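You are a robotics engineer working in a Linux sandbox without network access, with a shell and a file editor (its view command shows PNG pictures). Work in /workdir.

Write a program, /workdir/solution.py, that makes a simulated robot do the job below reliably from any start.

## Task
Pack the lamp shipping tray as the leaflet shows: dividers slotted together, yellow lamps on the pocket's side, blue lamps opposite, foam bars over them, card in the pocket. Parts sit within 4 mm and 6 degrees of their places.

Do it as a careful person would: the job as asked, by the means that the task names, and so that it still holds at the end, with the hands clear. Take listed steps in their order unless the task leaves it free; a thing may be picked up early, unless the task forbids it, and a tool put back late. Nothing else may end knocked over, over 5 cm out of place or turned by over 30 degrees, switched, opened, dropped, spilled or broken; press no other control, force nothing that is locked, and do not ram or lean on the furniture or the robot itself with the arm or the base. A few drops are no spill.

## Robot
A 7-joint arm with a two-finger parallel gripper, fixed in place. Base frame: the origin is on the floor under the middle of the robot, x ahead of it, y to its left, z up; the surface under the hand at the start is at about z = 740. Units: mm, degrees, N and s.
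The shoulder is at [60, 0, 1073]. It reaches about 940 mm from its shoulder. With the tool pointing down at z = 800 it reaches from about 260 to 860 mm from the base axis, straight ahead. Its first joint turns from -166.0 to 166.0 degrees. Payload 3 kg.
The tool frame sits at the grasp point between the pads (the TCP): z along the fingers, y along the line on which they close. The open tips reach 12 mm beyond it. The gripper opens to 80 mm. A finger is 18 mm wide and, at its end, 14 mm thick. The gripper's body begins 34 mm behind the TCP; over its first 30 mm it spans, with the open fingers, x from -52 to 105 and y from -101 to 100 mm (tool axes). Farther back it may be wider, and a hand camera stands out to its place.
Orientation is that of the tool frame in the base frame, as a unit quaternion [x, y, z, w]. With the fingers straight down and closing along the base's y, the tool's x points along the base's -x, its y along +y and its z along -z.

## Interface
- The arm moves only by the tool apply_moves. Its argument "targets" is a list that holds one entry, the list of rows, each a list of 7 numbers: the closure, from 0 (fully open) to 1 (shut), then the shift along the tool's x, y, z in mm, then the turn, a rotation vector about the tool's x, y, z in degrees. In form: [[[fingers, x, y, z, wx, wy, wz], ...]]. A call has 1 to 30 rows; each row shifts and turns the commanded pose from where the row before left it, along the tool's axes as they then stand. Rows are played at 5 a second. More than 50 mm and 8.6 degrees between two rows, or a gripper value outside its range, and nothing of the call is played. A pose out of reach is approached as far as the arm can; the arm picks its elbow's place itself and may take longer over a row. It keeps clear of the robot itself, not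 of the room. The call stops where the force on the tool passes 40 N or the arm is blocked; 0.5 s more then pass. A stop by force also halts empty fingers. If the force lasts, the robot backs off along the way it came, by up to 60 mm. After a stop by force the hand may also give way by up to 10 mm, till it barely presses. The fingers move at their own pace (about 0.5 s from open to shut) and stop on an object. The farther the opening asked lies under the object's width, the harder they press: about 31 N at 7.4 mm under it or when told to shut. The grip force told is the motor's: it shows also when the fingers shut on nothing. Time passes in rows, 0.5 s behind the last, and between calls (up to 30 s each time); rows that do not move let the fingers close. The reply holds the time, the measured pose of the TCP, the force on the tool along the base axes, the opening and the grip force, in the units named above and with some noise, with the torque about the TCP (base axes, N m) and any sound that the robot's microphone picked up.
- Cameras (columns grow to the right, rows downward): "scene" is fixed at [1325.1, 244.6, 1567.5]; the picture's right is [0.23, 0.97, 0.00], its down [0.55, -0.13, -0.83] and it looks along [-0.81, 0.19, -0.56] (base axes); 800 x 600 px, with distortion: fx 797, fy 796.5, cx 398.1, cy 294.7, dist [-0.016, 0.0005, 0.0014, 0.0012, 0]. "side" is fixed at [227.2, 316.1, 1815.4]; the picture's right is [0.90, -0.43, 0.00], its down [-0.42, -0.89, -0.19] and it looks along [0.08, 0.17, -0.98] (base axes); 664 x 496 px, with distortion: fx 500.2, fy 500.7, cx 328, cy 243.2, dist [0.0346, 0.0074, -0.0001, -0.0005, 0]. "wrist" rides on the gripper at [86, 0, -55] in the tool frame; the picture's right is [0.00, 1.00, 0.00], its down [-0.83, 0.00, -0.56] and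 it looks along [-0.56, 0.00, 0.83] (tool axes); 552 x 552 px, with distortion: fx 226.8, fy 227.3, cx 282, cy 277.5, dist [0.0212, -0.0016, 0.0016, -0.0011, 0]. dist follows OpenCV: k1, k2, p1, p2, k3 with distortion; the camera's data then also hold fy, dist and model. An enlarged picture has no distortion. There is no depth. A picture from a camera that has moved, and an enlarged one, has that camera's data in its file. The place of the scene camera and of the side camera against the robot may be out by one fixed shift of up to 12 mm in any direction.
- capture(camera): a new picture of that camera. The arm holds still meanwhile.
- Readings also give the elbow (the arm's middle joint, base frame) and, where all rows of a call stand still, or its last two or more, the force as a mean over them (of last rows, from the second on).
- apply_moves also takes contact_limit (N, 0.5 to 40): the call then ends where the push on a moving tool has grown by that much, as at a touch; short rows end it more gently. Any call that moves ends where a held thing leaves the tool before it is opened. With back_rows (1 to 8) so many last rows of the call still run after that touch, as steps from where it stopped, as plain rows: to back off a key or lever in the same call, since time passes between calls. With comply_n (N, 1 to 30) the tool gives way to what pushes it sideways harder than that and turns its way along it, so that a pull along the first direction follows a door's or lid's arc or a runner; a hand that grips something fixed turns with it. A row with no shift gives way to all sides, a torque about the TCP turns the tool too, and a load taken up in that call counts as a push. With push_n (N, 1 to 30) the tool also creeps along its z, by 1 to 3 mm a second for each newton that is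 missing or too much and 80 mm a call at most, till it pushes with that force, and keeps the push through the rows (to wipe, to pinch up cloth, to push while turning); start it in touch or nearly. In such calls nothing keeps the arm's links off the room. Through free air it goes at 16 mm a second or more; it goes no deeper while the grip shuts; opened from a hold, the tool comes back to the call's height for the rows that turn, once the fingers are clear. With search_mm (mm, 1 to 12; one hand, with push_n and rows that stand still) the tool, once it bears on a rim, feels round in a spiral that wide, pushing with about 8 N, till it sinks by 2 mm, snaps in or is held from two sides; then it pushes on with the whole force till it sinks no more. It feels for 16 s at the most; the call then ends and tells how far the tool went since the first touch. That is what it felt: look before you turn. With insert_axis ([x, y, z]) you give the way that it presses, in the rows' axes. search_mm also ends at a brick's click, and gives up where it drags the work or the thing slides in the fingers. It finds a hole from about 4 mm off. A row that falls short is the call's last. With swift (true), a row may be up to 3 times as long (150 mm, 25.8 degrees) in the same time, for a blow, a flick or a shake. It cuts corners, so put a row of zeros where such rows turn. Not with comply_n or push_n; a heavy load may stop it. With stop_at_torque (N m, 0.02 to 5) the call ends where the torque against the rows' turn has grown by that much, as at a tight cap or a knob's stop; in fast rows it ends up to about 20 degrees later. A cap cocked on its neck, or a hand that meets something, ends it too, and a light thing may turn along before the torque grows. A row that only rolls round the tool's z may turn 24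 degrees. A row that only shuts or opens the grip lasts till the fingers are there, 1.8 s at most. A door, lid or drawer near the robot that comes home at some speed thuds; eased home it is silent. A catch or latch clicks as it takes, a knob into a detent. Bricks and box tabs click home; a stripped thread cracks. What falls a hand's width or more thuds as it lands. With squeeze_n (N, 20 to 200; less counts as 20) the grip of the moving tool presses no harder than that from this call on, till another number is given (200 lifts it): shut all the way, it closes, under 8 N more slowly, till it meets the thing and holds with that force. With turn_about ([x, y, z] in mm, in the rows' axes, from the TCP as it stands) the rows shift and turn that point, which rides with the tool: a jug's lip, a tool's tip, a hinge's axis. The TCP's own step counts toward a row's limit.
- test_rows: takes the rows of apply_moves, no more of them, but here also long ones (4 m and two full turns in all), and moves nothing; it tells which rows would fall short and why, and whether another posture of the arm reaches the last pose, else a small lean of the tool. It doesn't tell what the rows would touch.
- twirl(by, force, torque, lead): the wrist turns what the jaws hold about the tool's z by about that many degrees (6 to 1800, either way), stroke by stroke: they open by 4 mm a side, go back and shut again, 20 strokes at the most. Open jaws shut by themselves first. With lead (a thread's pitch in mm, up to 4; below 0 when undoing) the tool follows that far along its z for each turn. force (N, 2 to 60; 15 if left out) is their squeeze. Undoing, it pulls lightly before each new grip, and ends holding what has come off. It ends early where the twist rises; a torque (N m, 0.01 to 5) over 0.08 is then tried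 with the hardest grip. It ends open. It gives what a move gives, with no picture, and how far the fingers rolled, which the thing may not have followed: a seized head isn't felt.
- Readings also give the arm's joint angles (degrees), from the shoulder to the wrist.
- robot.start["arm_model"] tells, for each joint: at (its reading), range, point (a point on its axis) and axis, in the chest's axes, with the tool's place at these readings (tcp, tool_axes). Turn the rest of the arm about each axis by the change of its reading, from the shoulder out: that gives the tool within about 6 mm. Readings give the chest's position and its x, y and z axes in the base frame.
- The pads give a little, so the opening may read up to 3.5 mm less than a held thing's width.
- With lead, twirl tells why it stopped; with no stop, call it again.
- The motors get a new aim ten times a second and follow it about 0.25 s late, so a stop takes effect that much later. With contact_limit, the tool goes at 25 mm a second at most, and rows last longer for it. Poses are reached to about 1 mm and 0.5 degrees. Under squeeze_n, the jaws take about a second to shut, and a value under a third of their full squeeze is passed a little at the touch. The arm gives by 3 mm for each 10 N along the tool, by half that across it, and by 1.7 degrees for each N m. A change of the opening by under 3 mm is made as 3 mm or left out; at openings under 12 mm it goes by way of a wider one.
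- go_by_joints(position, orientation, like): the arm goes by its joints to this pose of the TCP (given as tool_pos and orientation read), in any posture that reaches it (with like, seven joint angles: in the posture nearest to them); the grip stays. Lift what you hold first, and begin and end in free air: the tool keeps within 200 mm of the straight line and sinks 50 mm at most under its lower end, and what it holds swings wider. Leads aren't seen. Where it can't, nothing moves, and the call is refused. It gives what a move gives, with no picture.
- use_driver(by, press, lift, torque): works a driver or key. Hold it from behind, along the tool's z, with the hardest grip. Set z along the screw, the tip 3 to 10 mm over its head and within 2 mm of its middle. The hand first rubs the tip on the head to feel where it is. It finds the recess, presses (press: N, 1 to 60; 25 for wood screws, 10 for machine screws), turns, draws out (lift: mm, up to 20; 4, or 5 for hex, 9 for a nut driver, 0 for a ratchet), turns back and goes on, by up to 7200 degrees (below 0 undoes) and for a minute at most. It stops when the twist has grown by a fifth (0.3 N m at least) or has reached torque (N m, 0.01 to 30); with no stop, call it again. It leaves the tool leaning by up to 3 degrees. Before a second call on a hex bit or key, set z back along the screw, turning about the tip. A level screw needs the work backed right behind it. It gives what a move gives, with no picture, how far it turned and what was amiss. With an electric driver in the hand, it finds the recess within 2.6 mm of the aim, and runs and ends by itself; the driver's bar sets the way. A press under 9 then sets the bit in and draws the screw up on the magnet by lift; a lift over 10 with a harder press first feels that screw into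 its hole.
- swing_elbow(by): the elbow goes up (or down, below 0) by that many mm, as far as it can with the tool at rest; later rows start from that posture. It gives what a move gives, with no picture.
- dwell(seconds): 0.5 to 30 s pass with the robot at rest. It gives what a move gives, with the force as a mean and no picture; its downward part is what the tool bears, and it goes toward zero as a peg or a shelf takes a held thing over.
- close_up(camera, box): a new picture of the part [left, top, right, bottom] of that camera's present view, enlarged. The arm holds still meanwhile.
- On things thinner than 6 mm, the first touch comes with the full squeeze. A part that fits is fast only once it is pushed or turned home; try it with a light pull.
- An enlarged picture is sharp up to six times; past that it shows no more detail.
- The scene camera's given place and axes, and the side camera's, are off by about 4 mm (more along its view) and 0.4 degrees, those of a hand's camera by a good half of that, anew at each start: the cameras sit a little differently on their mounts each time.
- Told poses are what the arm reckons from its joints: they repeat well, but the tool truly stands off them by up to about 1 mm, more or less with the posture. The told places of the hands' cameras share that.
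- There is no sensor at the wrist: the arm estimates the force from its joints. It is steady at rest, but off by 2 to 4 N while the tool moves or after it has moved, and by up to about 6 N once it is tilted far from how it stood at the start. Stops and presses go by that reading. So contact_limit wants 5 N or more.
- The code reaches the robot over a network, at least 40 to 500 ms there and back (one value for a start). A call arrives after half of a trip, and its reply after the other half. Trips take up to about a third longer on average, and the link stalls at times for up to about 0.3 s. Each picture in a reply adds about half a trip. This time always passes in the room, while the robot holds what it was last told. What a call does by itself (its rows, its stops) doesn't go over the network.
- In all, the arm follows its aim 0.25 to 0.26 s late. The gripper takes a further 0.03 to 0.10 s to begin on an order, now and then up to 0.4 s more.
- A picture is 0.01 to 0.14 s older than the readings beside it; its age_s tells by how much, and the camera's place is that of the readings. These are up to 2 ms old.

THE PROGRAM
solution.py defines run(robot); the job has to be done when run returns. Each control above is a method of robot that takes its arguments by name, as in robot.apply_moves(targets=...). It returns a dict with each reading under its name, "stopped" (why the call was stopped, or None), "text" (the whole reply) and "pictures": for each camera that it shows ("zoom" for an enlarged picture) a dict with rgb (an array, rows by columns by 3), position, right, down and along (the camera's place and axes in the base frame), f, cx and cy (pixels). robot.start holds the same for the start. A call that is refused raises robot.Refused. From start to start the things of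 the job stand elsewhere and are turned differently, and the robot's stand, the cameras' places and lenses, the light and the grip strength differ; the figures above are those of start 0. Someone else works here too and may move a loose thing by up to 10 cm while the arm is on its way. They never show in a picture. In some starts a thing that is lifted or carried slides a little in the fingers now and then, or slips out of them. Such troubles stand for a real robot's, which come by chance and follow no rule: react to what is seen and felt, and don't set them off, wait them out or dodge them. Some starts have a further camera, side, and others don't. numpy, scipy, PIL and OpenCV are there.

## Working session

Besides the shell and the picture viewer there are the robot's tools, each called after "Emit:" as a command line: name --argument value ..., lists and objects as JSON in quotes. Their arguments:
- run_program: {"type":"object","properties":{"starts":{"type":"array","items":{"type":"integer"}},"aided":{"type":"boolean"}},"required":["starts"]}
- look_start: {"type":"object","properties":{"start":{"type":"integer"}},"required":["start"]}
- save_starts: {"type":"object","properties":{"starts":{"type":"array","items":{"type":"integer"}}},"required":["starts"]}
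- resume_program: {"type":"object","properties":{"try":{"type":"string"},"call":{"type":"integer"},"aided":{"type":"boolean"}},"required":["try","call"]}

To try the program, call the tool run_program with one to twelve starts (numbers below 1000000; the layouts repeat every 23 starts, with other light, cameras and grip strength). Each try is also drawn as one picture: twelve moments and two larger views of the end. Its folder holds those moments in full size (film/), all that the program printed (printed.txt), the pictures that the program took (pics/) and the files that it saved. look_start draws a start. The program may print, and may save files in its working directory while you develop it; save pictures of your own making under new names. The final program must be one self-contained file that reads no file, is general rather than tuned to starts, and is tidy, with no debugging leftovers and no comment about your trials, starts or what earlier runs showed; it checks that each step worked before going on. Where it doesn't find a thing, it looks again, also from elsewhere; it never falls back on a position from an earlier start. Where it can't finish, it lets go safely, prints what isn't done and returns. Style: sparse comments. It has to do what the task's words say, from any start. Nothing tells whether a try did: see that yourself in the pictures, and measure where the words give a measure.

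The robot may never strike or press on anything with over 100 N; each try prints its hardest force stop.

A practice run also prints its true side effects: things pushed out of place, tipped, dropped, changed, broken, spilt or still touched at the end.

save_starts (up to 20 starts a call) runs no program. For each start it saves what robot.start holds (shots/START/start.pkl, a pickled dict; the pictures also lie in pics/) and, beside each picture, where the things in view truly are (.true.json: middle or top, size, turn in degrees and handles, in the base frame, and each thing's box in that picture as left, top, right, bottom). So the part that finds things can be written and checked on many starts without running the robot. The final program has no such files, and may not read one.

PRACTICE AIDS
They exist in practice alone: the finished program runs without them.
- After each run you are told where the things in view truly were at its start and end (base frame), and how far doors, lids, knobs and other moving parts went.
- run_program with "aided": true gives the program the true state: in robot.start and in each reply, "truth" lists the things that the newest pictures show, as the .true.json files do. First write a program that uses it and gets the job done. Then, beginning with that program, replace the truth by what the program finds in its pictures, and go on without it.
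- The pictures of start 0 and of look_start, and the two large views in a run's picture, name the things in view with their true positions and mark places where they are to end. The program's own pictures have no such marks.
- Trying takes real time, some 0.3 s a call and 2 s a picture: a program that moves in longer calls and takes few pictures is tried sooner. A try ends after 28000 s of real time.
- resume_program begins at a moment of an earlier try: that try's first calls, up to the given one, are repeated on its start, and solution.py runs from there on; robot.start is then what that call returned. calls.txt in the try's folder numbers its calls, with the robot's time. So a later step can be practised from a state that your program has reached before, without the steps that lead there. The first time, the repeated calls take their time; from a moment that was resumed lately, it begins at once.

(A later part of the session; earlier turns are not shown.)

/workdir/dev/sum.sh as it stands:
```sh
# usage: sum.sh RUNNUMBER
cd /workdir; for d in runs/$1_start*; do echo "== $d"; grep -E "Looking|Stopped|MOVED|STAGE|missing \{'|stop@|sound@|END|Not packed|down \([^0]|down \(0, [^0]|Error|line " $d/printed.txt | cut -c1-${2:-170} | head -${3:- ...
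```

```bash
cd /workdir; cat src/g_job.py
```

```text
# ---------------------------------------------------------------- the job

LOOKOUTS = ((-110, 60), (-330, 60), (-330, -170), (-110, -170), (110, -170), (330, -170), (230, 10))
FURTHER_LOOKOUTS = ((460, 60), (460, -170), (250, -90), (80, 120), (0, -70), (-160, -20), (-290, -100),
                    (-260, 130), (-520, 60), (-520, -170))
BENCH_TOP = 740.
TRIES_PER_PART = 12
TRAY_VIEWS = ((0, 25), (330, -20), (270, 0), (225, -20), (180, 25))
NUDGES = ((0, 0), (-2.5, 0), (2.5, 0), (-5, 0), (0, 2), (0, -2), (5, 0))


def surroundings(kind, T, margin):
    return put(T, corners(np.add(SIZE[kind], 2 * margin)))


def way_out(grasp):
    """The direction in which the open hand leaves a part: as steeply up as the fingers allow."""
    closing = grasp[:3, 1]
    return unit(Z - closing[2] * closing) if abs(closing[2]) < .8 else -grasp[:3, 2]


class Job:
    def __init__(self, robot):
        self.robot, self.arm = robot, Arm(robot)
        self.camera = HandCamera(self.arm)
        self.bench = None
        self.lookouts, self.aside, self.first_views = {}, 0, []
        self.held = None

    # ------------------------------------------------------------ getting about

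    def travel(self, goal, load=None):
        poses = Room(self.bench).route(self.arm.T, goal, max(self.arm.width, 80 * (1 - self.arm.closure)), load)
        if poses is None:
            raise Trouble('no free way')
        stopped = self.arm.follow(poses)
        if stopped:
            raise Trouble(stopped)
        self.arm.lift_elbow()

    def unwind(self):
        """Turning the hand on its side can leave the arm wound up against its joints' limits."""
        arm = self.arm
        if arm.wound:
            dbg('UNWIND', np.round(arm.joints))  #D
            arm.move(raised(arm.T, self.bench.top + 380 - arm.T[2, 3]))
            arm.unwind(self.lookout(-60, -170, 450))

    def lookout(self, x, y, height):
        B, room = self.bench.T, Room(self.bench)
        eye = put(B, (x + self.aside, y, height))
        for back in range(0, 400, 20):
            T = self.camera.tool_pose(eye - back * unit((eye - SHOULDER) * [1, 1, 0]), heading(B[:3, 0]) + 270, 10)
            if posture(T) and room.clearance(T, 0) > 15:
                break
        return T

    def overview(self, spots=LOOKOUTS, height=380):
        """Pictures of the whole bench from above."""
        self.arm.closure = 1.
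        if spots not in self.lookouts:
            self.lookouts[spots] = [self.lookout(x, y, height) for x, y in spots]
        views = []
        for T in self.lookouts[spots]:
            self.travel(T)
            self.arm.settle(T)
            tag('wide' if spots is LOOKOUTS else 'further')  #D
            views.append(self.camera.take())
        return views

    # ------------------------------------------------------------ looking

    def sight_tray(self):
        """The tray as a fixed camera sees it; the arm moves aside if it hides the tray."""
        pictures = self.robot.start['pictures']
        for swing in (-40, 80, -40, None):
            for name in ('scene', 'side'):
                found = name in pictures and find_tray(View(pictures[name], Camera()), BENCH_TOP)
                if found and found.edges > .5 and found.colour > .4:
                    return found.T
            if swing is not None:
                self.arm.move(shift(*SHOULDER) @ turn(Z, swing) @ shift(*-SHOULDER) @ self.arm.T)
                pictures = {name: self.robot.capture(camera=name)['pictures'][name] for name in pictures}
        raise Trouble('no tray in sight')

    def leaflets(self, views):
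        """The sheets that lean behind the tray and behind the neighbouring places."""
        turns, sheets = np.array([turn(Z, a) for a in range(-24, 25, 4)]), []
        for x in (0, -700, 700):
            points = lattice(span(x - 250, x + 250, 12), span(110, 280, 12), [0])
            found = find_fixture('leaflet', views, self.bench.T, points, turns, 12)
            dbg('leaflet', rel(self.bench.T, found.T).round(), 'e%.2f c%.2f' % (found.edges, found.colour))  #D
            if found.edges > .3 and found.colour > .35:
                sheets.append(put(found.T @ LEAFLET_LEAN, box_points((-212, 0, -2), (212, 299, 2), 8)))
            elif x == 0:
                raise Trouble('no leaflet in sight')
        return sheets

    def holder(self, kind, views):
        points = area_points(8)
        found = find_fixture(kind, views, self.bench.T, points[(abs(points[:, :2]) > (150, 110)).any(axis=1)], yaws(90), 8)
        dbg(kind, rel(self.bench.T, found.T).round(), 'e%.2f c%.2f' % (found.edges, found.colour))  #D
        if found.edges < .25:
            raise Trouble(f'no {kind} in sight')
        return found.T

    def measure_tray(self, wide):
        """Looks at the tray from all sides, which also tells how the hand camera sits."""
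        B, views = self.bench.T, []
        for azimuth, lean in TRAY_VIEWS:
            azimuth += heading(B[:3, 0])
            sight = (fingers_down(azimuth, lean) @ turn(Y, -20))[:3, 2]
            T = self.camera.tool_pose(put(B, (0, 0, RIM)) - 230 * sight, azimuth, lean)
            if np.isfinite(Room(self.bench).price(T, 0)):
                self.travel(T)
                tag('cal')  #D
                views.append(self.camera.take(put(B, corners((250, 175, 0)) + (0, 0, RIM))))
        T, misfit = calibrate(wide + views, B)
        dbg('calibrated', len(views), rel(true_T(), T), self.camera.mount, misfit)  #D
        if len(views) < 3 or misfit > 1.2:
            raise Trouble('the tray could not be measured')
        return T, max((T, T @ turn(Z, 180)), key=lambda F: judge('pocket', views, F, .7).score)

    def explore(self):
        if self.bench:
            self.lookouts, self.aside = {}, RANDOM.uniform(-60, 60)
        self.bench = bench = Bench(self.sight_tray())
        views = self.overview()
        self.camera.learn_grey(views, put(bench.T, lattice(span(-400, 400, 10), span(-250, 130, 10), [0])))
        bench.T = bench.tray = fit('tray', views, bench.T, on_bench(10, 1.5), slacks=(8, 4, 1.5)).T
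        bench.sheets = self.leaflets(views)
        bench.T, bench.tray = self.measure_tray(views)
        bench.front = find_front(views, bench.T)
        bench.stand, bench.rack = self.holder('stand', views), self.holder('rack', views)
        bench.fixtures = [put(bench.stand, box_points((-84.5, -70, 0), (84.5, 70, 6))),
                          put(bench.stand, box_points((-82, -26, 0), (82, 26, 30))),
                          put(bench.rack, box_points((-58, -118, 0), (58, 118, 34)))]
        self.take_stock(views)
        self.first_views = views

    def missing(self, kind):
        return len(PLACES[kind]) - sum(thing.kind == kind for thing in self.bench.things)

    def unexplained(self, kind, views):
        bench = self.bench
        known = [(SHAPES[t.kind].colour, t.points()) for t in bench.things if t.kind == kind]
        known += [('wood', put(bench.tray, corners((240, 156, RIM)) + RIM / 2 * Z)),
                  ('wood', put(bench.stand, corners((170, 141, 6)) + 3 * Z))]
        return [view.without(known) for view in views]

    def enlist(self, kind, fits, least):
        for f, near in sorted(fits, key=lambda pair: -pair[0].score):
            if f.edges > least and self.missing(kind) and not claimed(kind, f.T, self.bench):
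                self.bench.things.append(Thing(kind, f.T, near[:3]))

    def find(self, kind, views, earlier=()):
        """Finds the parts of a kind: first those that rest level, then any that have tumbled."""
        bench, rest = self.bench, self.unexplained(kind, views)
        poses = resting_guesses(kind, rest, bench)
        fits = candidates(kind, views, bench, best_guesses(kind, rest, poses, self.missing(kind) + 4, 25))
        self.enlist(kind, fits, .45)
        if kind == 'short divider' and earlier and self.missing(kind):
            views = list(map(View.since, views, earlier))
        for _ in range(self.missing(kind)):
            rest = self.unexplained(kind, views)
            rest = list(map(View.since, rest, earlier)) or rest
            if kind in LAMPS:
                poses = tumbled_lamps(kind, rest, bench.T)
            else:
                poses = tumbled_boards(kind, straight_edges(rest, bench.T))
                poses = np.concatenate([poses, resting_guesses(kind, rest, bench)])
            poses = poses[(poses @ np.c_[.9 * corners(SIZE[kind]), np.ones(8)].T)[:, 2].min(axis=1) > bench.top - 10]
            fits += candidates(kind, views, bench, best_guesses(kind, rest, poses, 10))
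            self.enlist(kind, fits, .45)
            if not self.missing(kind):
                break
        self.enlist(kind, fits, .38)

    def take_stock(self, views):
        """Finds every part that is not in its place yet."""
        bench = self.bench
        loose = [thing for kind in PLACES for thing in bench.loose(kind)]
        bench.things = [thing for thing in bench.things if thing not in loose]
        for kind in filter(self.missing, PLACES):
            self.find(kind, views, self.first_views)
        bench.clutter = map_clutter(views, bench)
        if any(map(self.missing, PLACES)):
            report(self)  #D
            further = self.overview(FURTHER_LOOKOUTS, 320)
            for kind in filter(self.missing, PLACES):
                self.find(kind, further)
            bench.clutter = map_clutter(views, bench)
        report(self)  #D

    def nearby(self, kind, view, T, but=None):
        """Fits of such a part where the view shows one resting near T."""
        poses = resting_guesses(kind, [view], self.bench)
        poses = poses[np.linalg.norm(poses[:, :3, 3] - T[:3, 3], axis=1) < 120]
        return [f for f, _ in candidates(kind, [view], self.bench, best_guesses(kind, [view], poses, 3, 25))
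                if f.edges > .4 and not claimed(kind, f.T, self.bench, but)]

    def look_again(self, thing, view):
        """Corrects a part's pose from a new view; tells whether it is still about where it was."""
        kind, bench = thing.kind, self.bench
        stays = refine(kind, [view] + thing.views[:2], thing.T, bench)
        here = judge(kind, [view], stays.T, .4 if thing.tilt < 6 else .8)
        dbg('   look', 'e%.2f c%.2f' % (here.edges, here.colour), 'shift', rel(thing.T, stays.T)[:3], err(kind, stays.T))  #D
        if kind == 'foam bar' or here.edges < .4:
            for f in self.nearby(kind, view, thing.T, thing):
                if f.score > here.score + .04 and apart(kind, f.T, stays.T) > 5:
                    dbg('   MOVED by', rel(thing.T, f.T), err(kind, f.T))  #D
                    thing.T, thing.views = f.T, [view]
                    return False
        if here.edges < .3:
            raise Trouble(f'the {kind} is not where it was')
        close = apart(kind, stays.T, thing.T) < 8
        thing.T = stays.T
        thing.views.insert(0, view)
        return close

    # ------------------------------------------------------------ handling

    def choose(self, kind):
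        bench, near, best = self.bench, self.arm.T, Plan()
        things = list(filter(bench.over_tray, bench.loose(kind))) or bench.loose(kind)
        if not things:
            raise Trouble(f'no {kind} in sight')
        for thing in things:
            best = plan_packing(Room(bench, thing), thing, near, under=best.cost) or best
        if best.cost > 110:
            for thing in things:
                plan = plan_regrasp(bench, thing, near)
                if plan.cost + 40 < best.cost:
                    best = plan
        for planner, thing in itertools.product((plan_clearing, plan_slide), things):
            best = best or planner(bench, thing, near)
        if not best:
            raise Trouble(f'no {kind} within reach')
        return best

    def approach(self, plan):
        """Brings the open hand close to the part; tells whether the part is still there."""
        arm, thing, hold = self.arm, plan.thing, plan.hold
        grasp = plan.source @ hold.G
        out = way_out(grasp)
        near = next(d for d in range(8, 200, 3) if gap(thing.points(), moved(grasp, d * out), hand_boxes(0)[5:7]) > 8)
        arm.closure = 1 - hold.approach / 80
        self.travel(moved(grasp, (near + 50) * out))
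        for step in range(2):
            tag(('pre ', 'low ')[step] + thing.kind)  #D
            if not self.look_again(thing, self.camera.take(surroundings(thing.kind, thing.T, 12) if step else None)):
                if step:
                    arm.move(moved(arm.T, 50 * out))
                return False
            plan.source = nearest_twin(thing.kind, thing.T, plan.source)
            arm.settle(moved(plan.source @ hold.G, near * out))
        return True

    def holding(self, hold):
        least = hold.shut - 3 if hold.shut else max(.7, hold.width - 4)
        return least < self.arm.width < hold.width + 2.5 and self.arm.squeeze > 5

    def pick(self, plan):
        """Takes the part off the bench; gives the tool's pose in the part's frame."""
        arm, thing, hold = self.arm, plan.thing, plan.hold
        grasp = plan.source @ hold.G
        out = way_out(grasp)
        if not Room(self.bench, thing).carries(plan):
            arm.move(moved(arm.T, 40 * out))
            raise Trouble(f'no free way for the {thing.kind}')
        touched = arm.feel(grasp, 8, 1.2 if hold.short else 3)
        if distance(arm.T, grasp) > max(3, hold.short):
            arm.move(moved(arm.T, 60 * out))
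            raise Trouble(f'something is in the way at the {thing.kind}')
        if touched and not hold.short:
            arm.move(moved(arm.T, out))
        off = put(inv(grasp), arm.T[:3, 3])
        arm.grip(hold.shut)
        dbg('   gripped', arm.width, arm.squeeze, 'off', off, 'touched' * touched, np.round(arm.joints))  #D
        if not self.holding(hold):
            arm.grip(hold.approach)
            arm.move(moved(arm.T, 60 * out))
            raise Trouble(f'the fingers missed the {thing.kind}')
        self.bench.things.remove(thing)
        self.held = plan
        plan.G = hold.G @ shift(off[0], 0, off[2])
        arm.feel(raised(arm.T, 10), 15)
        return plan.G

    def check_hold(self, plan, G):
        """Measures how the part sits in the fingers now."""
        kind, tool = plan.thing.kind, self.arm.T
        if not self.holding(plan.hold):
            raise Trouble(f'the {kind} slipped out')
        if kind not in LAMPS:
            dbg('   in hand', err(kind, tool @ inv(G)))  #D
            return G
        T = tool @ inv(G)
        tag('hand ' + kind)  #D
        view = self.camera.take(surroundings(kind, T, 10))
        before, now = judge(kind, [view], T), fit(kind, [view], T, (2, 0, 4, 0, 4, 0), tool)
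        dbg('   in hand e%.2f -> %.2f' % (before.edges, now.edges), rel(T, now.T), 'was', err(kind, T), 'now', err(kind, now.T))  #D
        if now.edges > max(.4, before.edges + .04) and angle(now.T[:3, 2], T[:3, 2]) > 4:
            return inv(now.T) @ tool
        return G

    def lower(self, plan, G):
        """Feels the held part down into its place or onto the bench."""
        arm, kind = self.arm, plan.thing.kind
        seat = raised(plan.target, -DROP.get(kind, 0)) if plan.final else plan.target
        room = Room(self.bench)
        end = next((d for d in range(-3, 19, 2)
                    if room.clearance(raised(seat, d + plan.hold.short) @ G, plan.hold.release) > 1.5), 18)
        if not plan.final:
            arm.settle(raised(seat, 45) @ G)
            arm.feel(raised(seat, max(end, -1.5)) @ G, 7, 1.6)
            return seat
        for x, y in NUDGES:
            aim = seat @ shift(np.copysign(1, G[0, 3]) * x, y)
            if kind == 'card':
                aside = -3.4 * self.bench.tray[:3, 1]
                arm.settle(moved(raised(aim, ENTRY[kind]), aside) @ G)
                arm.feel(moved(raised(aim, 45), aside) @ G)
                arm.feel(raised(aim, 43) @ G)
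            else:
                arm.settle(raised(aim, ENTRY[kind]) @ G)
            touched = arm.feel(raised(aim, end) @ G, 8, 3)
            height = (arm.T @ inv(G))[2, 3] - seat[2, 3]
            dbg('   down', (x, y), 'aim', end, 'touched' * touched, 'height %.1f' % height, arm.force, arm.width)  #D
            if not self.holding(plan.hold):
                raise Trouble(f'the {kind} slipped out')
            if height < max(ENTERED[kind], end + 2):
                return seat
            arm.move(raised(aim, ENTRY[kind]) @ G)
        raise Trouble(f'the {kind} does not go in')

    def let_go(self, plan):
        arm = self.arm
        arm.grip(plan.hold.release)
        self.held = None
        out = way_out(arm.T)
        arm.feel(moved(arm.T, 22 * out), 10)
        arm.move(moved(arm.T, 55 * out))

    def press_home(self, grasp):
        """Presses on a divider that was let go too high, as when it had sagged in the fingers."""
        arm, touch = self.arm, raised(grasp, 15)
        arm.grip(0)
        arm.feel(raised(touch, -3), 12, 2)
        height = arm.T[2, 3] - touch[2, 3]
        dbg('   pressed, left %.1f' % height, arm.force)  #D
        arm.move(raised(touch, 70))
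        if height > 6:
            raise Trouble('the divider is not down')

    def confirm(self, plan, T):
        """Looks whether the part lies as it should."""
        kind, bench = plan.thing.kind, self.bench
        tag('post ' + kind)  #D
        view = self.camera.take(surroundings(kind, T, 60 if plan.hold.slides else 25))
        fits = [refine(kind, [view], T @ shift(x), bench) for x in ((0, -54, 54) if kind == 'foam bar' else (0,))]
        found = max(fits + (self.nearby(kind, view, T) if plan.hold.slides else []), key=lambda f: f.score)
        if plan.final and distance(found.T, T) < 40:
            seated = fit(kind, [view], T, on_bench(1, .7), slacks=(1, .3), doubt=.01)
            dbg('   seated e%.2f c%.2f' % (seated.edges, seated.colour), rel(T, seated.T))  #D
            if kind in PLATES or seated.edges > found.edges - .08:
                found = seated
        dbg('   rests e%.2f c%.2f' % (found.edges, found.colour), rel(T, found.T), err(kind, found.T), 'true', err(kind, T))  #D
        if found.edges < .25:
            raise Trouble(f'the {kind} is not where it was put')
        bench.things.append(Thing(kind, found.T, [] if plan.final else [view]))

    def slide(self, plan):
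        """Presses the fingertips on the part and draws it over the bench."""
        arm, G = self.arm, plan.hold.G
        start = plan.source @ G
        arm.feel(raised(start, -3), 6, 2)
        rise = arm.T[2, 3] - start[2, 3]
        stuck = rise > 6 or arm.follow(blend(arm.T, raised(plan.target @ G, rise), 10, 5), push_n=8)
        dbg('   slid', stuck, 'rise %.1f' % rise, arm.force, rel(self.bench.T, arm.T))  #D
        arm.move(raised(arm.T, 70))
        if stuck:
            raise Trouble(f'the {plan.thing.kind} does not slide')
        self.bench.things.remove(plan.thing)

    def advance(self, kind):
        """Moves one part of this kind into the tray, or to where it can be taken better."""
        plan = self.choose(kind)
        kind = plan.thing.kind
        dbg(kind, 'packs' if plan.final else 'STAGE' + ' SLIDE' * plan.hold.slides, 'cost %.0f' % plan.cost, 'G', plan.hold.G[:3, 3], rotvec((plan.hold.G @ FINGERS_DOWN)[:3, :3]).round(), 'from', rel(self.bench.T, plan.source).round(), 'to', rel(self.bench.T, plan.target).round(), calls())  #D
        try:
            if not self.approach(plan):
                return
            if plan.hold.slides:
                self.slide(plan)
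                return self.confirm(plan, plan.target)
            G = self.pick(plan)
        except Trouble:
            self.bench.failed_grasps.append(plan.source @ plan.hold.G)
            raise
        self.travel(plan.above @ G, (kind, G))
        seat = self.lower(plan, self.check_hold(plan, G))
        high = distance(self.arm.T, seat @ G) > 5
        self.let_go(plan)
        if high and plan.final and kind in DIVIDERS:
            self.press_home(seat @ G)
        self.confirm(plan, seat)

    def free_hand(self):
        """Puts back whatever is still held, or else sets it down where it is."""
        plan = self.held
        if plan and self.holding(plan.hold):
            plan.target, plan.final = plan.source, False
            try:
                self.travel(plan.above @ plan.G, (plan.thing.kind, plan.G))
                self.lower(plan, plan.G)
            except Trouble:
                self.arm.feel(raised(self.arm.T, self.bench.top + 15 - self.arm.T[2, 3]))
            self.let_go(plan)
        self.held = None
        self.arm.feel(raised(self.arm.T, 25), 12)

    def undone(self):
        """The kind of each part that is still to be packed, in the leaflet's order."""
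        return [kind for kind in PLACES for _ in (self.bench.vacant(kind) if self.bench else PLACES[kind])]

    def run(self):
        tries, upset = collections.Counter(), False
        while (undone := self.undone()) and tries[len(undone)] < TRIES_PER_PART:
            tries[len(undone)] += 1
            try:
                if self.bench:
                    self.unwind()
                if not self.first_views:
                    self.explore()
                elif upset:
                    self.take_stock(self.overview())
                upset = False
                if undone := self.undone():
                    self.advance(undone[0])
            except (Trouble, self.robot.Refused) as trouble:
                print('Looking again:', trouble)
                dbg(calls())  #D
                upset = True
                self.free_hand()
        self.arm.move(raised(self.arm.T, 100))


def run(robot):
    robot = spy(robot)  #D
    job = Job(robot)
    job.run()
    undone = collections.Counter(job.undone())
    print('Not packed: ' + ', '.join(f'{n} x {kind}' for kind, n in undone.items()) if undone else 'The tray is packed.')
    finish(job)  #D
```

Emit:
run_program --starts '[69,72,82,93]' --aided true

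```text
start 69: the program ran to its end; ended at 646 s after 385 calls; force stops 0; side effects: none; picture: runs/031_start69/film.png
truly, at the start (base frame, mm): long divider middle [669.0, 552.0, 765.0], turned 88.0 degrees; short divider middle [532.0, 570.0, 771.0], turned 90.0 degrees; short divider middle [565.0, 570.0, 771.0], turned 90.0 degrees; short divider middle [598.0, 570.0, 771.0], turned 90.0 degrees; green batch card middle [499.0, 570.0, 783.0], turned 90.0 degrees; yellow stick lamp middle [148.0, 733.0, 797.0], turned -103.0 degrees; yellow stick lamp middle [-9.0, 763.0, 797.0], turned -6.0 degrees; yellow stick lamp middle [129.0, 386.0, 797.0], turned 116.0 degrees; yellow stick lamp middle [81.0, 758.0, 797.0], turned 162.0 degrees; pink foam bar middle [291.0, 392.0, 749.0], turned 175.0 degrees; blue stick lamp middle [-35.0, 566.0, 797.0], turned 39.0 degrees; blue stick lamp middle [-19.0, 675.0, 797.0], turned 0.0 degrees; blue stick lamp middle [52.0, 601.0, 805.0], turned 0.0 degrees; blue stick lamp middle [-34.0, 439.0, 797.0], turned -53.0 degrees; pink foam bar middle [341.0, 483.0, 749.0], turned -1.0 degrees
truly, at the end (base frame, mm): long divider middle [320.0, 620.0, 799.0], turned -180.0 degrees; short divider middle [374.0, 620.0, 799.0], turned 90.0 degrees; short divider middle [321.0, 620.0, 799.0], turned 90.0 degrees; short divider middle [266.0, 619.0, 799.0], turned 90.0 degrees; green batch card middle [266.0, 542.0, 802.0], turned -180.0 degrees; yellow stick lamp middle [240.0, 587.0, 803.0], turned -103.0 degrees; yellow stick lamp middle [294.0, 587.0, 803.0], turned -7.0 degrees; yellow stick lamp middle [401.0, 586.0, 803.0], turned 70.0 degrees; yellow stick lamp middle [348.0, 587.0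, 803.0], turned 163.0 degrees; pink foam bar middle [320.0, 653.0, 833.0], turned 180.0 degrees; blue stick lamp middle [348.0, 653.0, 803.0], turned 39.0 degrees; blue stick lamp middle [401.0, 653.0, 803.0], turned -46.0 degrees; blue stick lamp middle [240.0, 653.0, 803.0], turned 1.0 degrees; blue stick lamp middle [294.0, 653.0, 803.0], turned 7.0 degrees; pink foam bar middle [320.0, 587.0, 833.0], turned -1.0 degrees; lamp shipping tray middle [321.0, 616.0, 775.0], turned 0.0 degrees

start 72: the program ran to its end; ended at 712 s after 383 calls; force stops 0; side effects: none; picture: runs/031_start72/film.png
truly, at the start (base frame, mm): long divider middle [684.0, -276.0, 745.0], turned 3.0 degrees; short divider middle [670.0, -132.0, 771.0], turned 0.0 degrees; short divider middle [670.0, -165.0, 771.0], turned 0.0 degrees; short divider middle [670.0, -198.0, 771.0], turned 0.0 degrees; green batch card middle [670.0, -99.0, 783.0], turned 0.0 degrees; yellow stick lamp middle [475.0, 272.0, 797.0], turned 30.0 degrees; yellow stick lamp middle [856.0, 385.0, 797.0], turned 119.0 degrees; yellow stick lamp middle [600.0, 439.0, 797.0], turned 57.0 degrees; yellow stick lamp middle [875.0, 256.0, 797.0], turned -144.0 degrees; pink foam bar middle [518.0, -144.0, 749.0], turned 87.0 degrees; blue stick lamp middle [577.0, 348.0, 805.0], turned -90.0 degrees; blue stick lamp middle [504.0, 411.0, 797.0], turned 144.0 degrees; blue stick lamp middle [497.0, 348.0, 797.0], turned -28.0 degrees; blue stick lamp middle [661.0, 435.0, 797.0], turned 48.0 degrees; pink foam bar middle [538.0, 125.0, 749.0], turned 110.0 degrees; lamp shipping tray middle [716.0, 80.0, 775.0], turned -90.0 degrees
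truly, at the end (base frame, mm): long divider middle [720.0, 80.0, 799.0], turned 90.0 degrees; short divider middle [720.0, 80.0, 799.0], turned 0.0 degrees; short divider middle [720.0, 26.0, 799.0], turned 0.0 degrees; short divider middle [720.0, 133.0, 799.0], turned 0.0 degrees; green batch card middle [642.0, 135.0, 802.0], turned 90.0 degrees; yellow stick lamp middle [687.0, 162.0, 803.0], turned 31.0 degrees; yellow stick lamp middle [687.0, 53.0, 803.0], turned 149.0 degrees; yellow stick lamp middle [686.0, -1.0, 803.0], turned 57.0 degrees; yellow stick lamp middle [687.0, 108.0, 803.0], turned -84.0 degrees; pink foam bar middle [753.0, 81.0, 833.0], turned 90.0 degrees; blue stick lamp middle [753.0, 161.0, 803.0], turned -91.0 degrees; blue stick lamp middle [753.0, 107.0, 803.0], turned 144.0 degrees; blue stick lamp middle [753.0, -2.0, 803.0], turned -13.0 degrees; blue stick lamp middle [753.0, 52.0, 803.0], turned 48.0 degrees; pink foam bar middle [687.0, 79.0, 833.0], turned 90.0 degrees; lamp shipping tray middle [716.0, 80.0, 775.0], turned -90.0 degrees
truly, parts that move: brown sample box right front ear turns from 90 (shut) to 0 (open) degrees: -0 at the start, -0 to -0 on the way, -0 at the end

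start 82: the program ran to its end; ended at 986 s after 599 calls; force stops 1, the hardest at 40 N; side effects: none; picture: runs/031_start82/film.png
truly, at the start (base frame, mm): long divider middle [681.0, 149.0, 754.0], turned 53.0 degrees; short divider middle [567.0, 239.0, 771.0], turned 45.0 degrees; short divider middle [590.0, 216.0, 771.0], turned 45.0 degrees; short divider middle [614.0, 192.0, 771.0], turned 45.0 degrees; green batch card middle [544.0, 262.0, 783.0], turned 45.0 degrees; yellow stick lamp middle [71.0, 478.0, 797.0], turned 115.0 degrees; yellow stick lamp middle [401.0, 731.0, 797.0], turned 48.0 degrees; yellow stick lamp middle [200.0, 645.0, 797.0], turned 26.0 degrees; yellow stick lamp middle [366.0, 773.0, 797.0], turned -150.0 degrees; pink foam bar middle [343.0, 207.0, 749.0], turned 123.0 degrees; blue stick lamp middle [137.0, 612.0, 797.0], turned 39.0 degrees; blue stick lamp middle [246.0, 330.0, 797.0], turned -144.0 degrees; blue stick lamp middle [166.0, 398.0, 797.0], turned 103.0 degrees; blue stick lamp middle [105.0, 541.0, 797.0], turned 130.0 degrees; pink foam bar middle [336.0, 347.0, 749.0], turned -40.0 degrees; remote middle [610.0, 6.0, 748.0], turned -48.0 degrees
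truly, at the end (base frame, mm): long divider middle [452.0, 424.0, 799.0], turned 135.0 degrees; short divider middle [490.0, 386.0, 799.0], turned 45.0 degrees; short divider middle [453.0, 424.0, 799.0], turned 45.0 degrees; short divider middle [413.0, 462.0, 799.0], turned 45.0 degrees; green batch card middle [359.0, 407.0, 802.0], turned 135.0 degrees; yellow stick lamp middle [410.0, 420.0, 803.0], turned 175.0 degrees; yellow stick lamp middle [486.0, 343.0, 803.0], turned 93.0 degrees; yellow stick lamp middle [372.0, 457.0, 803.0], turned 26.0 degrees; yellow stick lamp middle [448.0, 382.0, 803.0], turned 156.0 degrees; pink foam bar middle [476.0, 447.0, 833.0], turned 135.0 degrees; blue stick lamp middle [494.0, 429.0, 803.0], turned 39.0 degrees; blue stick lamp middle [456.0, 467.0, 803.0], turned -114.0 degrees; blue stick lamp middle [533.0, 391.0, 803.0], turned 133.0 degrees; blue stick lamp middle [418.0, 504.0, 803.0], turned 131.0 degrees; pink foam bar middle [428.0, 401.0, 833.0], turned -45.0 degrees; lamp shipping tray middle [449.0, 421.0, 775.0], turned -45.0 degrees

start 93: the program ran to its end; ended at 1361 s after 822 calls; force stops 2, the hardest at 40 N; side effects: none; picture: runs/031_start93/film.png
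truly, at the start (base frame, mm): long divider middle [676.0, 139.0, 742.0], turned 48.0 degrees; short divider middle [567.0, 239.0, 771.0], turned 45.0 degrees; short divider middle [590.0, 216.0, 771.0], turned 45.0 degrees; short divider middle [614.0, 192.0, 771.0], turned 45.0 degrees; green batch card middle [544.0, 262.0, 783.0], turned 45.0 degrees; yellow stick lamp middle [55.0, 514.0, 797.0], turned 37.0 degrees; yellow stick lamp middle [254.0, 701.0, 797.0], turned -21.0 degrees; yellow stick lamp middle [426.0, 641.0, 797.0], turned 53.0 degrees; yellow stick lamp middle [137.0, 603.0, 797.0], turned -20.0 degrees; pink foam bar middle [304.0, 278.0, 749.0], turned -37.0 degrees; blue stick lamp middle [479.0, 730.0, 797.0], turned -118.0 degrees; blue stick lamp middle [179.0, 380.0, 797.0], turned 91.0 degrees; blue stick lamp middle [250.0, 600.0, 805.0], turned -45.0 degrees; blue stick lamp middle [205.0, 668.0, 797.0], turned 107.0 degrees; pink foam bar middle [360.0, 332.0, 749.0], turned -45.0 degrees; yellow lead middle [73.0, 660.0, 743.0]
truly, at the end (base frame, mm): long divider middle [452.0, 425.0, 799.0], turned -45.0 degrees; short divider middle [414.0, 464.0, 799.0], turned 45.0 degrees; short divider middle [452.0, 425.0, 799.0], turned 45.0 degrees; short divider middle [491.0, 388.0, 799.0], turned 46.0 degrees; green batch card middle [359.0, 408.0, 802.0], turned 135.0 degrees; yellow stick lamp middle [448.0, 383.0, 803.0], turned -8.0 degrees; yellow stick lamp middle [372.0, 459.0, 803.0], turned -20.0 degrees; yellow stick lamp middle [409.0, 421.0, 803.0], turned -37.0 degrees; yellow stick lamp middle [487.0, 345.0, 803.0], turned -20.0 degrees; pink foam bar middle [476.0, 448.0, 833.0], turned -44.0 degrees; blue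 stick lamp middle [456.0, 467.0, 803.0], turned 153.0 degrees; blue stick lamp middle [533.0, 391.0, 803.0], turned 16.0 degrees; blue stick lamp middle [418.0, 506.0, 803.0], turned -45.0 degrees; blue stick lamp middle [495.0, 430.0, 803.0], turned 112.0 degrees; pink foam bar middle [429.0, 402.0, 833.0], turned -45.0 degrees; lamp shipping tray middle [450.0, 422.0, 775.0], turned -45.0 degrees
```

```bash
cd /workdir; sh dev/sum.sh 031 200 30
```

```text
== runs/031_start69
foam bar STAGE cost 46 G [0. 0. 6.] [-0. -0. 90.] from [  20. -137.    9.  179.    0.] to [ 100. -220.    9.  180.    0.] [call 319 p59 t540 real 307 cpu 90 356MB]
   down (-2.5, 0) aim 3 touched height 4.3 [ 0.7 -0.5  1.4] 1.3
END [call 385 p68 t646 real 347 cpu 94 356MB]
== runs/031_start72
long divider STAGE cost 133 G [104.1   6.6  -0.2] [  -0. -129. -125.] from [356. -36.   6.  93.  97.] to [ 480. -259.    2.   25.   90.] [call 40 p12 t65 real 122 cpu 54 391MB]
END [call 383 p68 t712 real 357 cpu 94 391MB]
== runs/031_start82
long divider STAGE cost 132 G [99.6  6.9  0.2] [  -0. -126. -129.] from [357. -33.  15.  98.  85.] to [ 340. -258.    2.   90.   90.] [call 43 p12 t60 real 122 cpu 54 388MB]
   stop@293: stopped in row 6: the held thing left the tool; the commanded pose is  [ 0.1 -1.  -2.3]
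Looking again: stopped in row 6: the held thing left the tool; the commanded pose is now the measured one
yellow lamp STAGE cost 106 G [0. 0. 5.] [ -0. -68.   0.] from [-357.  159.   16. -101.   90.] to [-300.  130.   57.   45.    0.] [call 349 p64 t592 real 352 cpu 123 454MB]
Looking again: something is in the way at the yellow lamp
yellow lamp STAGE cost 118 G [-6.  0. 32.] [ -0. -80.   0.] from [-357.  159.   16.  170.   90.] to [-360.   10.   57. -150.    0.] [call 398 p73 t652 real 394 cpu 149 512MB]
   stop@401: stopped in row 2: the force on the tool passed its limit at 40 N (the  [ 2.  -0.5  0.1]
Looking again: something is in the way at the yellow lamp
yellow lamp STAGE cost 120 G [-6.  0. 32.] [ -0. -90.   0.] from [-357.  159.   16.  169.   90.] to [-360.  -50.   57.   30.    0.] [call 441 p82 t725 real 437 cpu 173 512MB]
foam bar STAGE cost 155 G [-54.   0.   6.] [-0. -0. 90.] from [ -28. -137.    9. -175.    0.] to [ 240. -219.    9.  180.    0.] [call 507 p93 t853 real 487 cpu 180 512MB]
   stop@517: stopped in row 20: the held thing left the tool; the commanded pose is [-0.5  0.1 -1.8]
   sound@517: ['heard: thud']
Looking again: stopped in row 20: the held thing left the tool; the commanded pose is now the measured one
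END [call 599 p108 t986 real 543 cpu 193 512MB]
== runs/031_start93
long divider STAGE cost 157 G [108.5   7.5  -0. ] [  -0. -127. -127.] from [360. -44.   2.  92.  90.] to [ 360. -258.    2.  -45.   90.] [call 40 p12 t54 real 117 cpu 52 381MB]
   stop@50: stopped in row 1: the force on the tool passed its limit at 40 N (the  [-1.5 -1.3  2.7]
Looking again: the fingers missed the long divider
long divider STAGE cost 183 G [-99.6   7.5  -0. ] [  -0. -127. -127.] from [360. -43.   2.  93.  90.] to [ 360. -258.    2.  -25.   90.] [call 87 p21 t137 real 172 cpu 86 488MB]
   stop@90: stopped in row 2: the force on the tool passed its limit at 40 N (the  [-0.6 -0.6  0.1]
Looking again: something is in the way at the long divider
long divider STAGE cost 215 G [108.5   7.5  -0. ] [  -0. -127. -127.] from [360. -43.   2.  93.  90.] to [ 360. -258.    2.  -45.   90.] [call 132 p30 t215 real 229 cpu 122 547MB]
   down (-2.5, 0) aim -3 touched height 9.6 [ 1.8 -1.3  1.2] 29.5
   down (-2.5, 0) aim -3 touched height 20.6 [ 0.5 -0.8  0.2] 30.4
   down (2.5, 0) aim -3 touched height 17.9 [ 0.  -0.3  1. ] 30.4
   down (-5, 0) aim -3 touched height 22.0 [-1.3  0.   2. ] 30.4
   down (0, 2) aim -3 touched height 0.3 [-0.5 -1.6  1.4] 30.4
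   stop@394: stopped in row 5: the held thing left the tool; the commanded pose is  [ 0.  -0.6 -0.5]
   sound@394: ['heard: thud']
Looking again: stopped in row 5: the held thing left the tool; the commanded pose is now the measured one
yellow lamp STAGE cost 258 G [ -6.   0. -43.] [  -0. -110.    0.] from [-126.  176.   16.   -9.   90.] to [ 320. -199.   16.  -90.   90.] [call 448 p82 t737 real 471 cpu 201 547MB]
Looking again: the yellow lamp is not where it was
Looking again: no free way
Looking again: no free way
Looking again: the yellow lamp is not where it was
yellow lamp STAGE cost 91 G [ 0.  0. 32.] [ -0. -32.   0.] from [ 323. -200.   16.   91.   90.] to [ 320. -149.   57.  -90.    0.] [call 621 p117 t1033 real 646 cpu 297 562MB]
Looking again: the yellow lamp is not where it was
yellow lamp STAGE cost 92 G [ 0.  0. 32.] [ -0. -90.   0.] from [ 323. -200.   16.  -88.   90.] to [ 320. -149.   57.  180.    0.] [call 665 p126 t1106 real 690 cpu 325 562MB]
foam bar STAGE cost 140 G [-54.   0.   6.] [-0. -0. 90.] from [  -0. -131.    9.  180.    0.] to [ 240. -179.    9.  180.    0.] [call 731 p137 t1233 real 733 cpu 331 562MB]
   stop@744: stopped in row 21: the held thing left the tool; the commanded pose is [-0.2 -1.9  1.2]
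   sound@744: ['heard: thud']
Looking again: stopped in row 21: the held thing left the tool; the commanded pose is now the measured one
END [call 822 p152 t1361 real 789 cpu 344 562MB]
```

```bash
cd /workdir; sed -n 1,200p runs/031_start93/printed.txt | cut -c1-220 | grep -v "^stock" | head -90
```

```text
leaflet [137. 162.   0.  14.   0.] e0.64 c0.66
leaflet [-698.  201.    0.    0.    0.] e0.78 c0.78
leaflet [748. 166.   0.  -1.   0.] e0.79 c0.57
calibrated 5 [-0.8  0.3  0.   0.   0. ] [-2.3  0.7  1.8 -0.  -0.1 -0.1] 0.22750584206986013
stand [245. -50.   0.  -0.   0.] e0.55 c0.39
rack [-235.  -50.    0.   -0.    0.] e0.73 c0.29
       long divider [360. -44.   2.  92.  90.] e0.67 c0.80
       long divider [363. -98.   2.  92.  90.] e0.47 c0.49
       long divider [361. -70.   2.  93.  90.] e0.36 c0.58
       long divider [359. -23.   2.  92.  90.] e0.33 c0.64
       long divider [ 364. -134.    2.   92.   90.] e0.28 c0.42
       short divider [212. -51.  31.  90.   0.] e0.56 c0.61
       short divider [278. -50.  31.  90.   0.] e0.53 c0.76
       short divider [245. -51.  31.  90.   0.] e0.53 c0.70
       short divider [-56.  -6.  59.  90.   0.] e0.18 c0.54
       short divider [63.  3. 59. 90.  0.] e0.19 c0.51
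       short divider [-8.  3. 59. 90.  0.] e0.16 c0.57
       short divider [156. -36.  40.  90.  12.] e0.20 c0.52
       blue lamp [-268.  -18.   65.   45.    0.] e0.63 c0.76
       blue lamp [-197.  236.   57.   45.    0.] e0.69 c0.70
       blue lamp [-348.   -2.   57.   45.    0.] e0.66 c0.70
       blue lamp [-162. -225.   57.   45.    0.] e0.71 c0.57
       blue lamp [394. -59.  57.  45.   0.] e0.18 c0.37
       blue lamp [388. -94.  57.  45.   0.] e0.18 c0.28
       blue lamp [-268.  -19.   65.   45.    0.] e0.59 c0.78
       blue lamp [401. -80.  49.  44.  15.] e0.22 c0.33
       yellow lamp [-172.  135.   57.   45.    0.] e0.69 c0.70
       yellow lamp [-336.   56.   57.   45.    0.] e0.60 c0.69
       yellow lamp [-345. -217.   57.   45.    0.] e0.71 c0.58
       yellow lamp [-349.  -97.   57.   45.    0.] e0.72 c0.50
       yellow lamp [-451.   -6.   57.   45.    0.] e0.11 c0.23
       yellow lamp [-337.   56.   57.   45.    0.] e0.60 c0.68
       yellow lamp [-410.  -12.   57.   45.    0.] e0.15 c0.16
       yellow lamp [-172.  134.   57.   45.    0.] e0.68 c0.77
       foam bar [  -0. -131.    9.    0.    0.] e0.71 c0.94
       foam bar [  -2. -209.    9.    8.    0.] e0.68 c0.92
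       foam bar [ -44. -130.    9.    0.    0.] e0.48 c0.45
       foam bar [  44. -131.    9.   -0.    0.] e0.46 c0.49
       foam bar [ -56. -216.    9.    8.    0.] e0.48 c0.41
       foam bar [  51. -201.    9.    8.    0.] e0.48 c0.49
       card [179. -50.  44.  91.   0.] e0.57 c0.39
       card [430.  32.   1. -85.  90.] e0.33 c0.80
       card [390.  28.   0.  93.  84.] e0.23 c0.80
       card [393.  36.   1.  79.  90.] e0.26 c0.72
       card [ 412.   10.    1. -173.   82.] e0.38 c0.62
  stock long divider [360. -44.   2.  92.  90.] err[0.2 0.4 0. ] tilt 90/90
  stock short divider [278. -50.  31.  90.   0.] err[-0.6 -0.   0. ] tilt 0/0
  stock short divider [245. -51.  31.  90.   0.] err[ 0.2 -0.2  0. ] tilt 0/0
  stock short divider [212. -51.  31.  90.   0.] err[-0.2 -0.2  0. ] tilt 0/0
  stock blue lamp [-197.  236.   57.   45.    0.] err[-0.1  1.2  0. ] tilt 0/0
  stock blue lamp [-348.   -2.   57.   45.    0.] err[-1.2  0.6  0. ] tilt 0/0
  stock blue lamp [-268.  -18.   65.   45.    0.] err[-1.1  0.6  0. ] tilt 0/0
  stock blue lamp [-162. -225.   57.   45.    0.] err[-0.3 -0.4  0. ] tilt 0/0
  stock yellow lamp [-172.  134.   57.   45.    0.] err[-0.6  0.   0. ] tilt 0/0
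  stock yellow lamp [-345. -217.   57.   45.    0.] err[-0.3  0.4  0. ] tilt 0/0
  stock yellow lamp [-349.  -97.   57.   45.    0.] err[-0.1  0.3  0. ] tilt 0/0
  stock yellow lamp [-336.   56.   57.   45.    0.] err[-0.5  0.6  0. ] tilt 0/0
  stock foam bar [  -0. -131.    9.    0.    0.] err[-0.3  0.1  0. ] tilt 0/0
  stock foam bar [  -2. -209.    9.    8.    0.] err[-0.7 -0.1  0. ] tilt 0/0
  stock card [179. -50.  44.  91.   0.] err[-0.6  0.1  0.5] tilt 0/0
  missing {} front -274.5 [call 40 p12 t54 real 114 cpu 50 381MB]
long divider STAGE cost 157 G [108.5   7.5  -0. ] [  -0. -127. -127.] from [360. -44.   2.  92.  90.] to [ 360. -258.    2.  -45.   90.] [call 40 p12 t54 real 117 cpu 52 381MB]
   look e0.85 c0.55 shift [-0.1  0.  -0.2] err[-0.1  0.3  0. ] tilt 90/90
   look e0.81 c0.56 shift [ 0.1  0.  -0.2] err[-0.3  0.4  0. ] tilt 90/90
   stop@50: stopped in row 1: the force on the tool passed its limit at 40 N (the  [-1.5 -1.3  2.7]
   gripped 55.0 0.0 off [-0.9  0.2 -2.8]  [ 29.  58. -15.  79.  18.  45. -39.]
Looking again: the fingers missed the long divider
[call 52 p14 t101 real 127 cpu 53 381MB]
       long divider [360. -43.   2.  93.  90.] e0.67 c0.80
       long divider [361. -71.   2.  93.  90.] e0.34 c0.56
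       long divider [362. -98.   2.  93.  90.] e0.47 c0.48
       long divider [336. -50.  25.  93.   0.] e0.20 c0.53
       long divider [360. -43.   3.  93.  91.] e0.67 c0.80
       short divider [245. -50.  31.  90.   0.] e0.53 c0.71
       short divider [278. -50.  31.  90.   0.] e0.53 c0.75
       short divider [212. -50.  31.  90.   0.] e0.56 c0.59
       short divider [-56.  -6.  59.  90.   0.] e0.17 c0.55
       short divider [64.  3. 59. 90.  0.] e0.20 c0.49
       short divider [-3.  4. 59. 89.  0.] e0.14 c0.55
       short divider [190. -53.  32.  92.  11.] e0.24 c0.22
       blue lamp [-268.  -19.   65.   45.    0.] e0.61 c0.76
       blue lamp [-197.  236.   57.   45.    0.] e0.69 c0.68
       blue lamp [-348.   -3.   57.   45.    0.] e0.65 c0.68
       blue lamp [-162. -225.   57.   45.    0.] e0.72 c0.59
       blue lamp [395. -60.  57.  45.   0.] e0.18 c0.37
       blue lamp [394. -81.  56.  33.  18.] e0.23 c0.34
       blue lamp [-664.  219.   66.   47.   41.] e0.36 c0.46
       blue lamp [-197.  236.   57.   45.    0.] e0.68 c0.77
       yellow lamp [-172.  134.   57.   45.    0.] e0.68 c0.70
       yellow lamp [-337.   55.   57.   45.    0.] e0.59 c0.72
```

```bash
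cd /workdir; cat dev/spy.py; cat dev/truthlib.py; sed -n 44,56p runs/031_start93/calls.txt | cut -c1-250; sed -n 86,94p runs/031_start93/calls.txt | cut -c1-250
```

```text
# DEV instrumentation
import pickle
import resource
import time
np.set_printoptions(suppress=True, linewidth=200, precision=1)
SPY = None


class Spy:
    def __init__(self, robot):
        self.robot, self.start, self.n, self.tag, self.last = robot, robot.start, 0, '', robot.start
        self.truth = robot.start.get('truth')
        self.Refused, self.calls, self.t0 = robot.Refused, 0, time.time()
        self.wides, self.seen = [], []
        self.B = true_frame(self.truth) if self.truth else None

    def __getattr__(self, name):
        def call(**kw):
            r = getattr(self.robot, name)(**kw)
            self.calls += 1
            self.truth = r.get('truth', self.truth)
            if name == 'capture' and self.tag == 'wide':
                self.wides = (self.wides + [r.get('truth') or []])[-7:]
                self.seen = sum(self.wides, [])
            if 'tool_pos' in r:
                self.last = r
            if r.get('stopped') and 'as was asked' not in r['stopped']:
                print('   stop@%d:' % self.calls, r['stopped'][:70], np.round(r.get('wrist_force', 0), 1))
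            if 'heard' in r['text']:
                print('   sound@%d:' % self.calls, [l for l in r['text'].split('\n') if 'heard' in l][:2])
            if name in ('capture', 'close_up'):
                d = dict(list(r['pictures'].values())[0])
                d.update(png=cv2.imencode('.png', d['rgb'][..., ::-1])[1].tobytes(), truth=r.get('truth'), call=self.calls,
                         tool_pos=self.last['tool_pos'], orientation=self.last['orientation'], grip=self.last['grip_width'])
                del d['rgb']
                pickle.dump(d, open('p%03d_%s.pkl' % (self.n, self.tag.replace(' ', '_')), 'wb'))
                self.n += 1
            return r
        return call


def spy(robot):
    global SPY
    SPY = Spy(robot)
    return SPY


def tag(name):
    SPY.tag = name


def calls():
    return '[call %d p%d t%.0f real %.0f cpu %.0f %dMB]' % (SPY.calls, SPY.n, SPY.last['time_s'], time.time() - SPY.t0, time.process_time(), resource.getrusage(0).ru_maxrss / 1e3)


def dbg(*a):
    print(*a)


def true_T():
    return SPY.B if SPY.B is not None else np.eye(4)


def err(kind, T, truth=None):
    if not SPY.truth:
        return ''
    c = [t for t in true_things(truth or SPY.truth) if t.kind == kind]
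    if not c:
        return 'unseen'
    t = min(c, key=lambda t: distance(t.T, T))
    return 'err%s tilt %.0f/%.0f' % (true_T()[:3, :3].T @ (T[:3, 3] - t.T[:3, 3]), angle(T[:3, 2], Z), t.raw['tilt'])


def report(job):
    b = job.bench
    for t in b.things:
        if t in b.loose(t.kind):
            print('  stock', t.kind, rel(b.T, t.T).round(), err(t.kind, t.T, SPY.seen))
    print('  missing', {k: job.missing(k) for k in PLACES if job.missing(k)}, 'front', b.front, calls())
    save(job, 'state%03d.pkl' % SPY.n)


def save(job, name):
    b = job.bench
    pickle.dump(dict(T=b.T, tray=b.tray, stand=b.stand, rack=b.rack, fixtures=b.fixtures, sheets=b.sheets, clutter=b.clutter, front=b.front,
                     things=[(t.kind, t.T) for t in b.things], mount=job.camera.mount, grey=job.camera.grey, tool=job.arm.T), open(name, 'wb'))


def finish(job):
    if job.bench:
        save(job, 'state_end.pkl')
    print('END', calls())
    print(' ' * 2500)


# DEV: truth helpers
KIND = {'long divider': 'long divider', 'short divider': 'short divider', 'green batch card': 'card',
        'yellow stick lamp': 'yellow lamp', 'blue stick lamp': 'blue lamp', 'pink foam bar': 'foam bar'}


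def true_things(truth):
    out = []
    for t in truth:
        if t['name'] in KIND and 'size' in t:
            th = Thing(KIND[t['name']], shift(*t['centre']) @ turn(Z, t['yaw']))
            th.raw = t
            if not any(o.kind == th.kind and distance(o.T, th.T) < 3 for o in out):
                out.append(th)
    return out


def true_frame(truth):
    card = [t for t in true_things(truth) if t.kind == 'card']
    if not card:
        return None
    T = card[0].T @ turn(Z, -90) @ shift(-179, 50, 0)
    T[2, 3] = 740
    return T


def rel(B, T):
    D = inv(B) @ T
    return np.r_[D[:3, 3], heading(D[:3, 0]), angle(D[:3, 2], Z)]
44 91.2 s apply_moves
45 92.0 s apply_moves
46 92.1 s capture
47 93.5 s apply_moves
48 94.3 s apply_moves
49 97.8 s apply_moves
50 98.7 s apply_moves
51 99.7 s apply_moves
52 100.7 s apply_moves
53 102.6 s apply_moves
54 107.2 s apply_moves
55 108.0 s apply_moves
56 108.8 s apply_moves
86 136.9 s apply_moves
87 137.0 s capture
88 170.6 s apply_moves
89 170.7 s capture
90 172.6 s apply_moves
91 172.6 s close_up
92 174.0 s apply_moves
93 174.8 s apply_moves
94 175.6 s apply_moves
```

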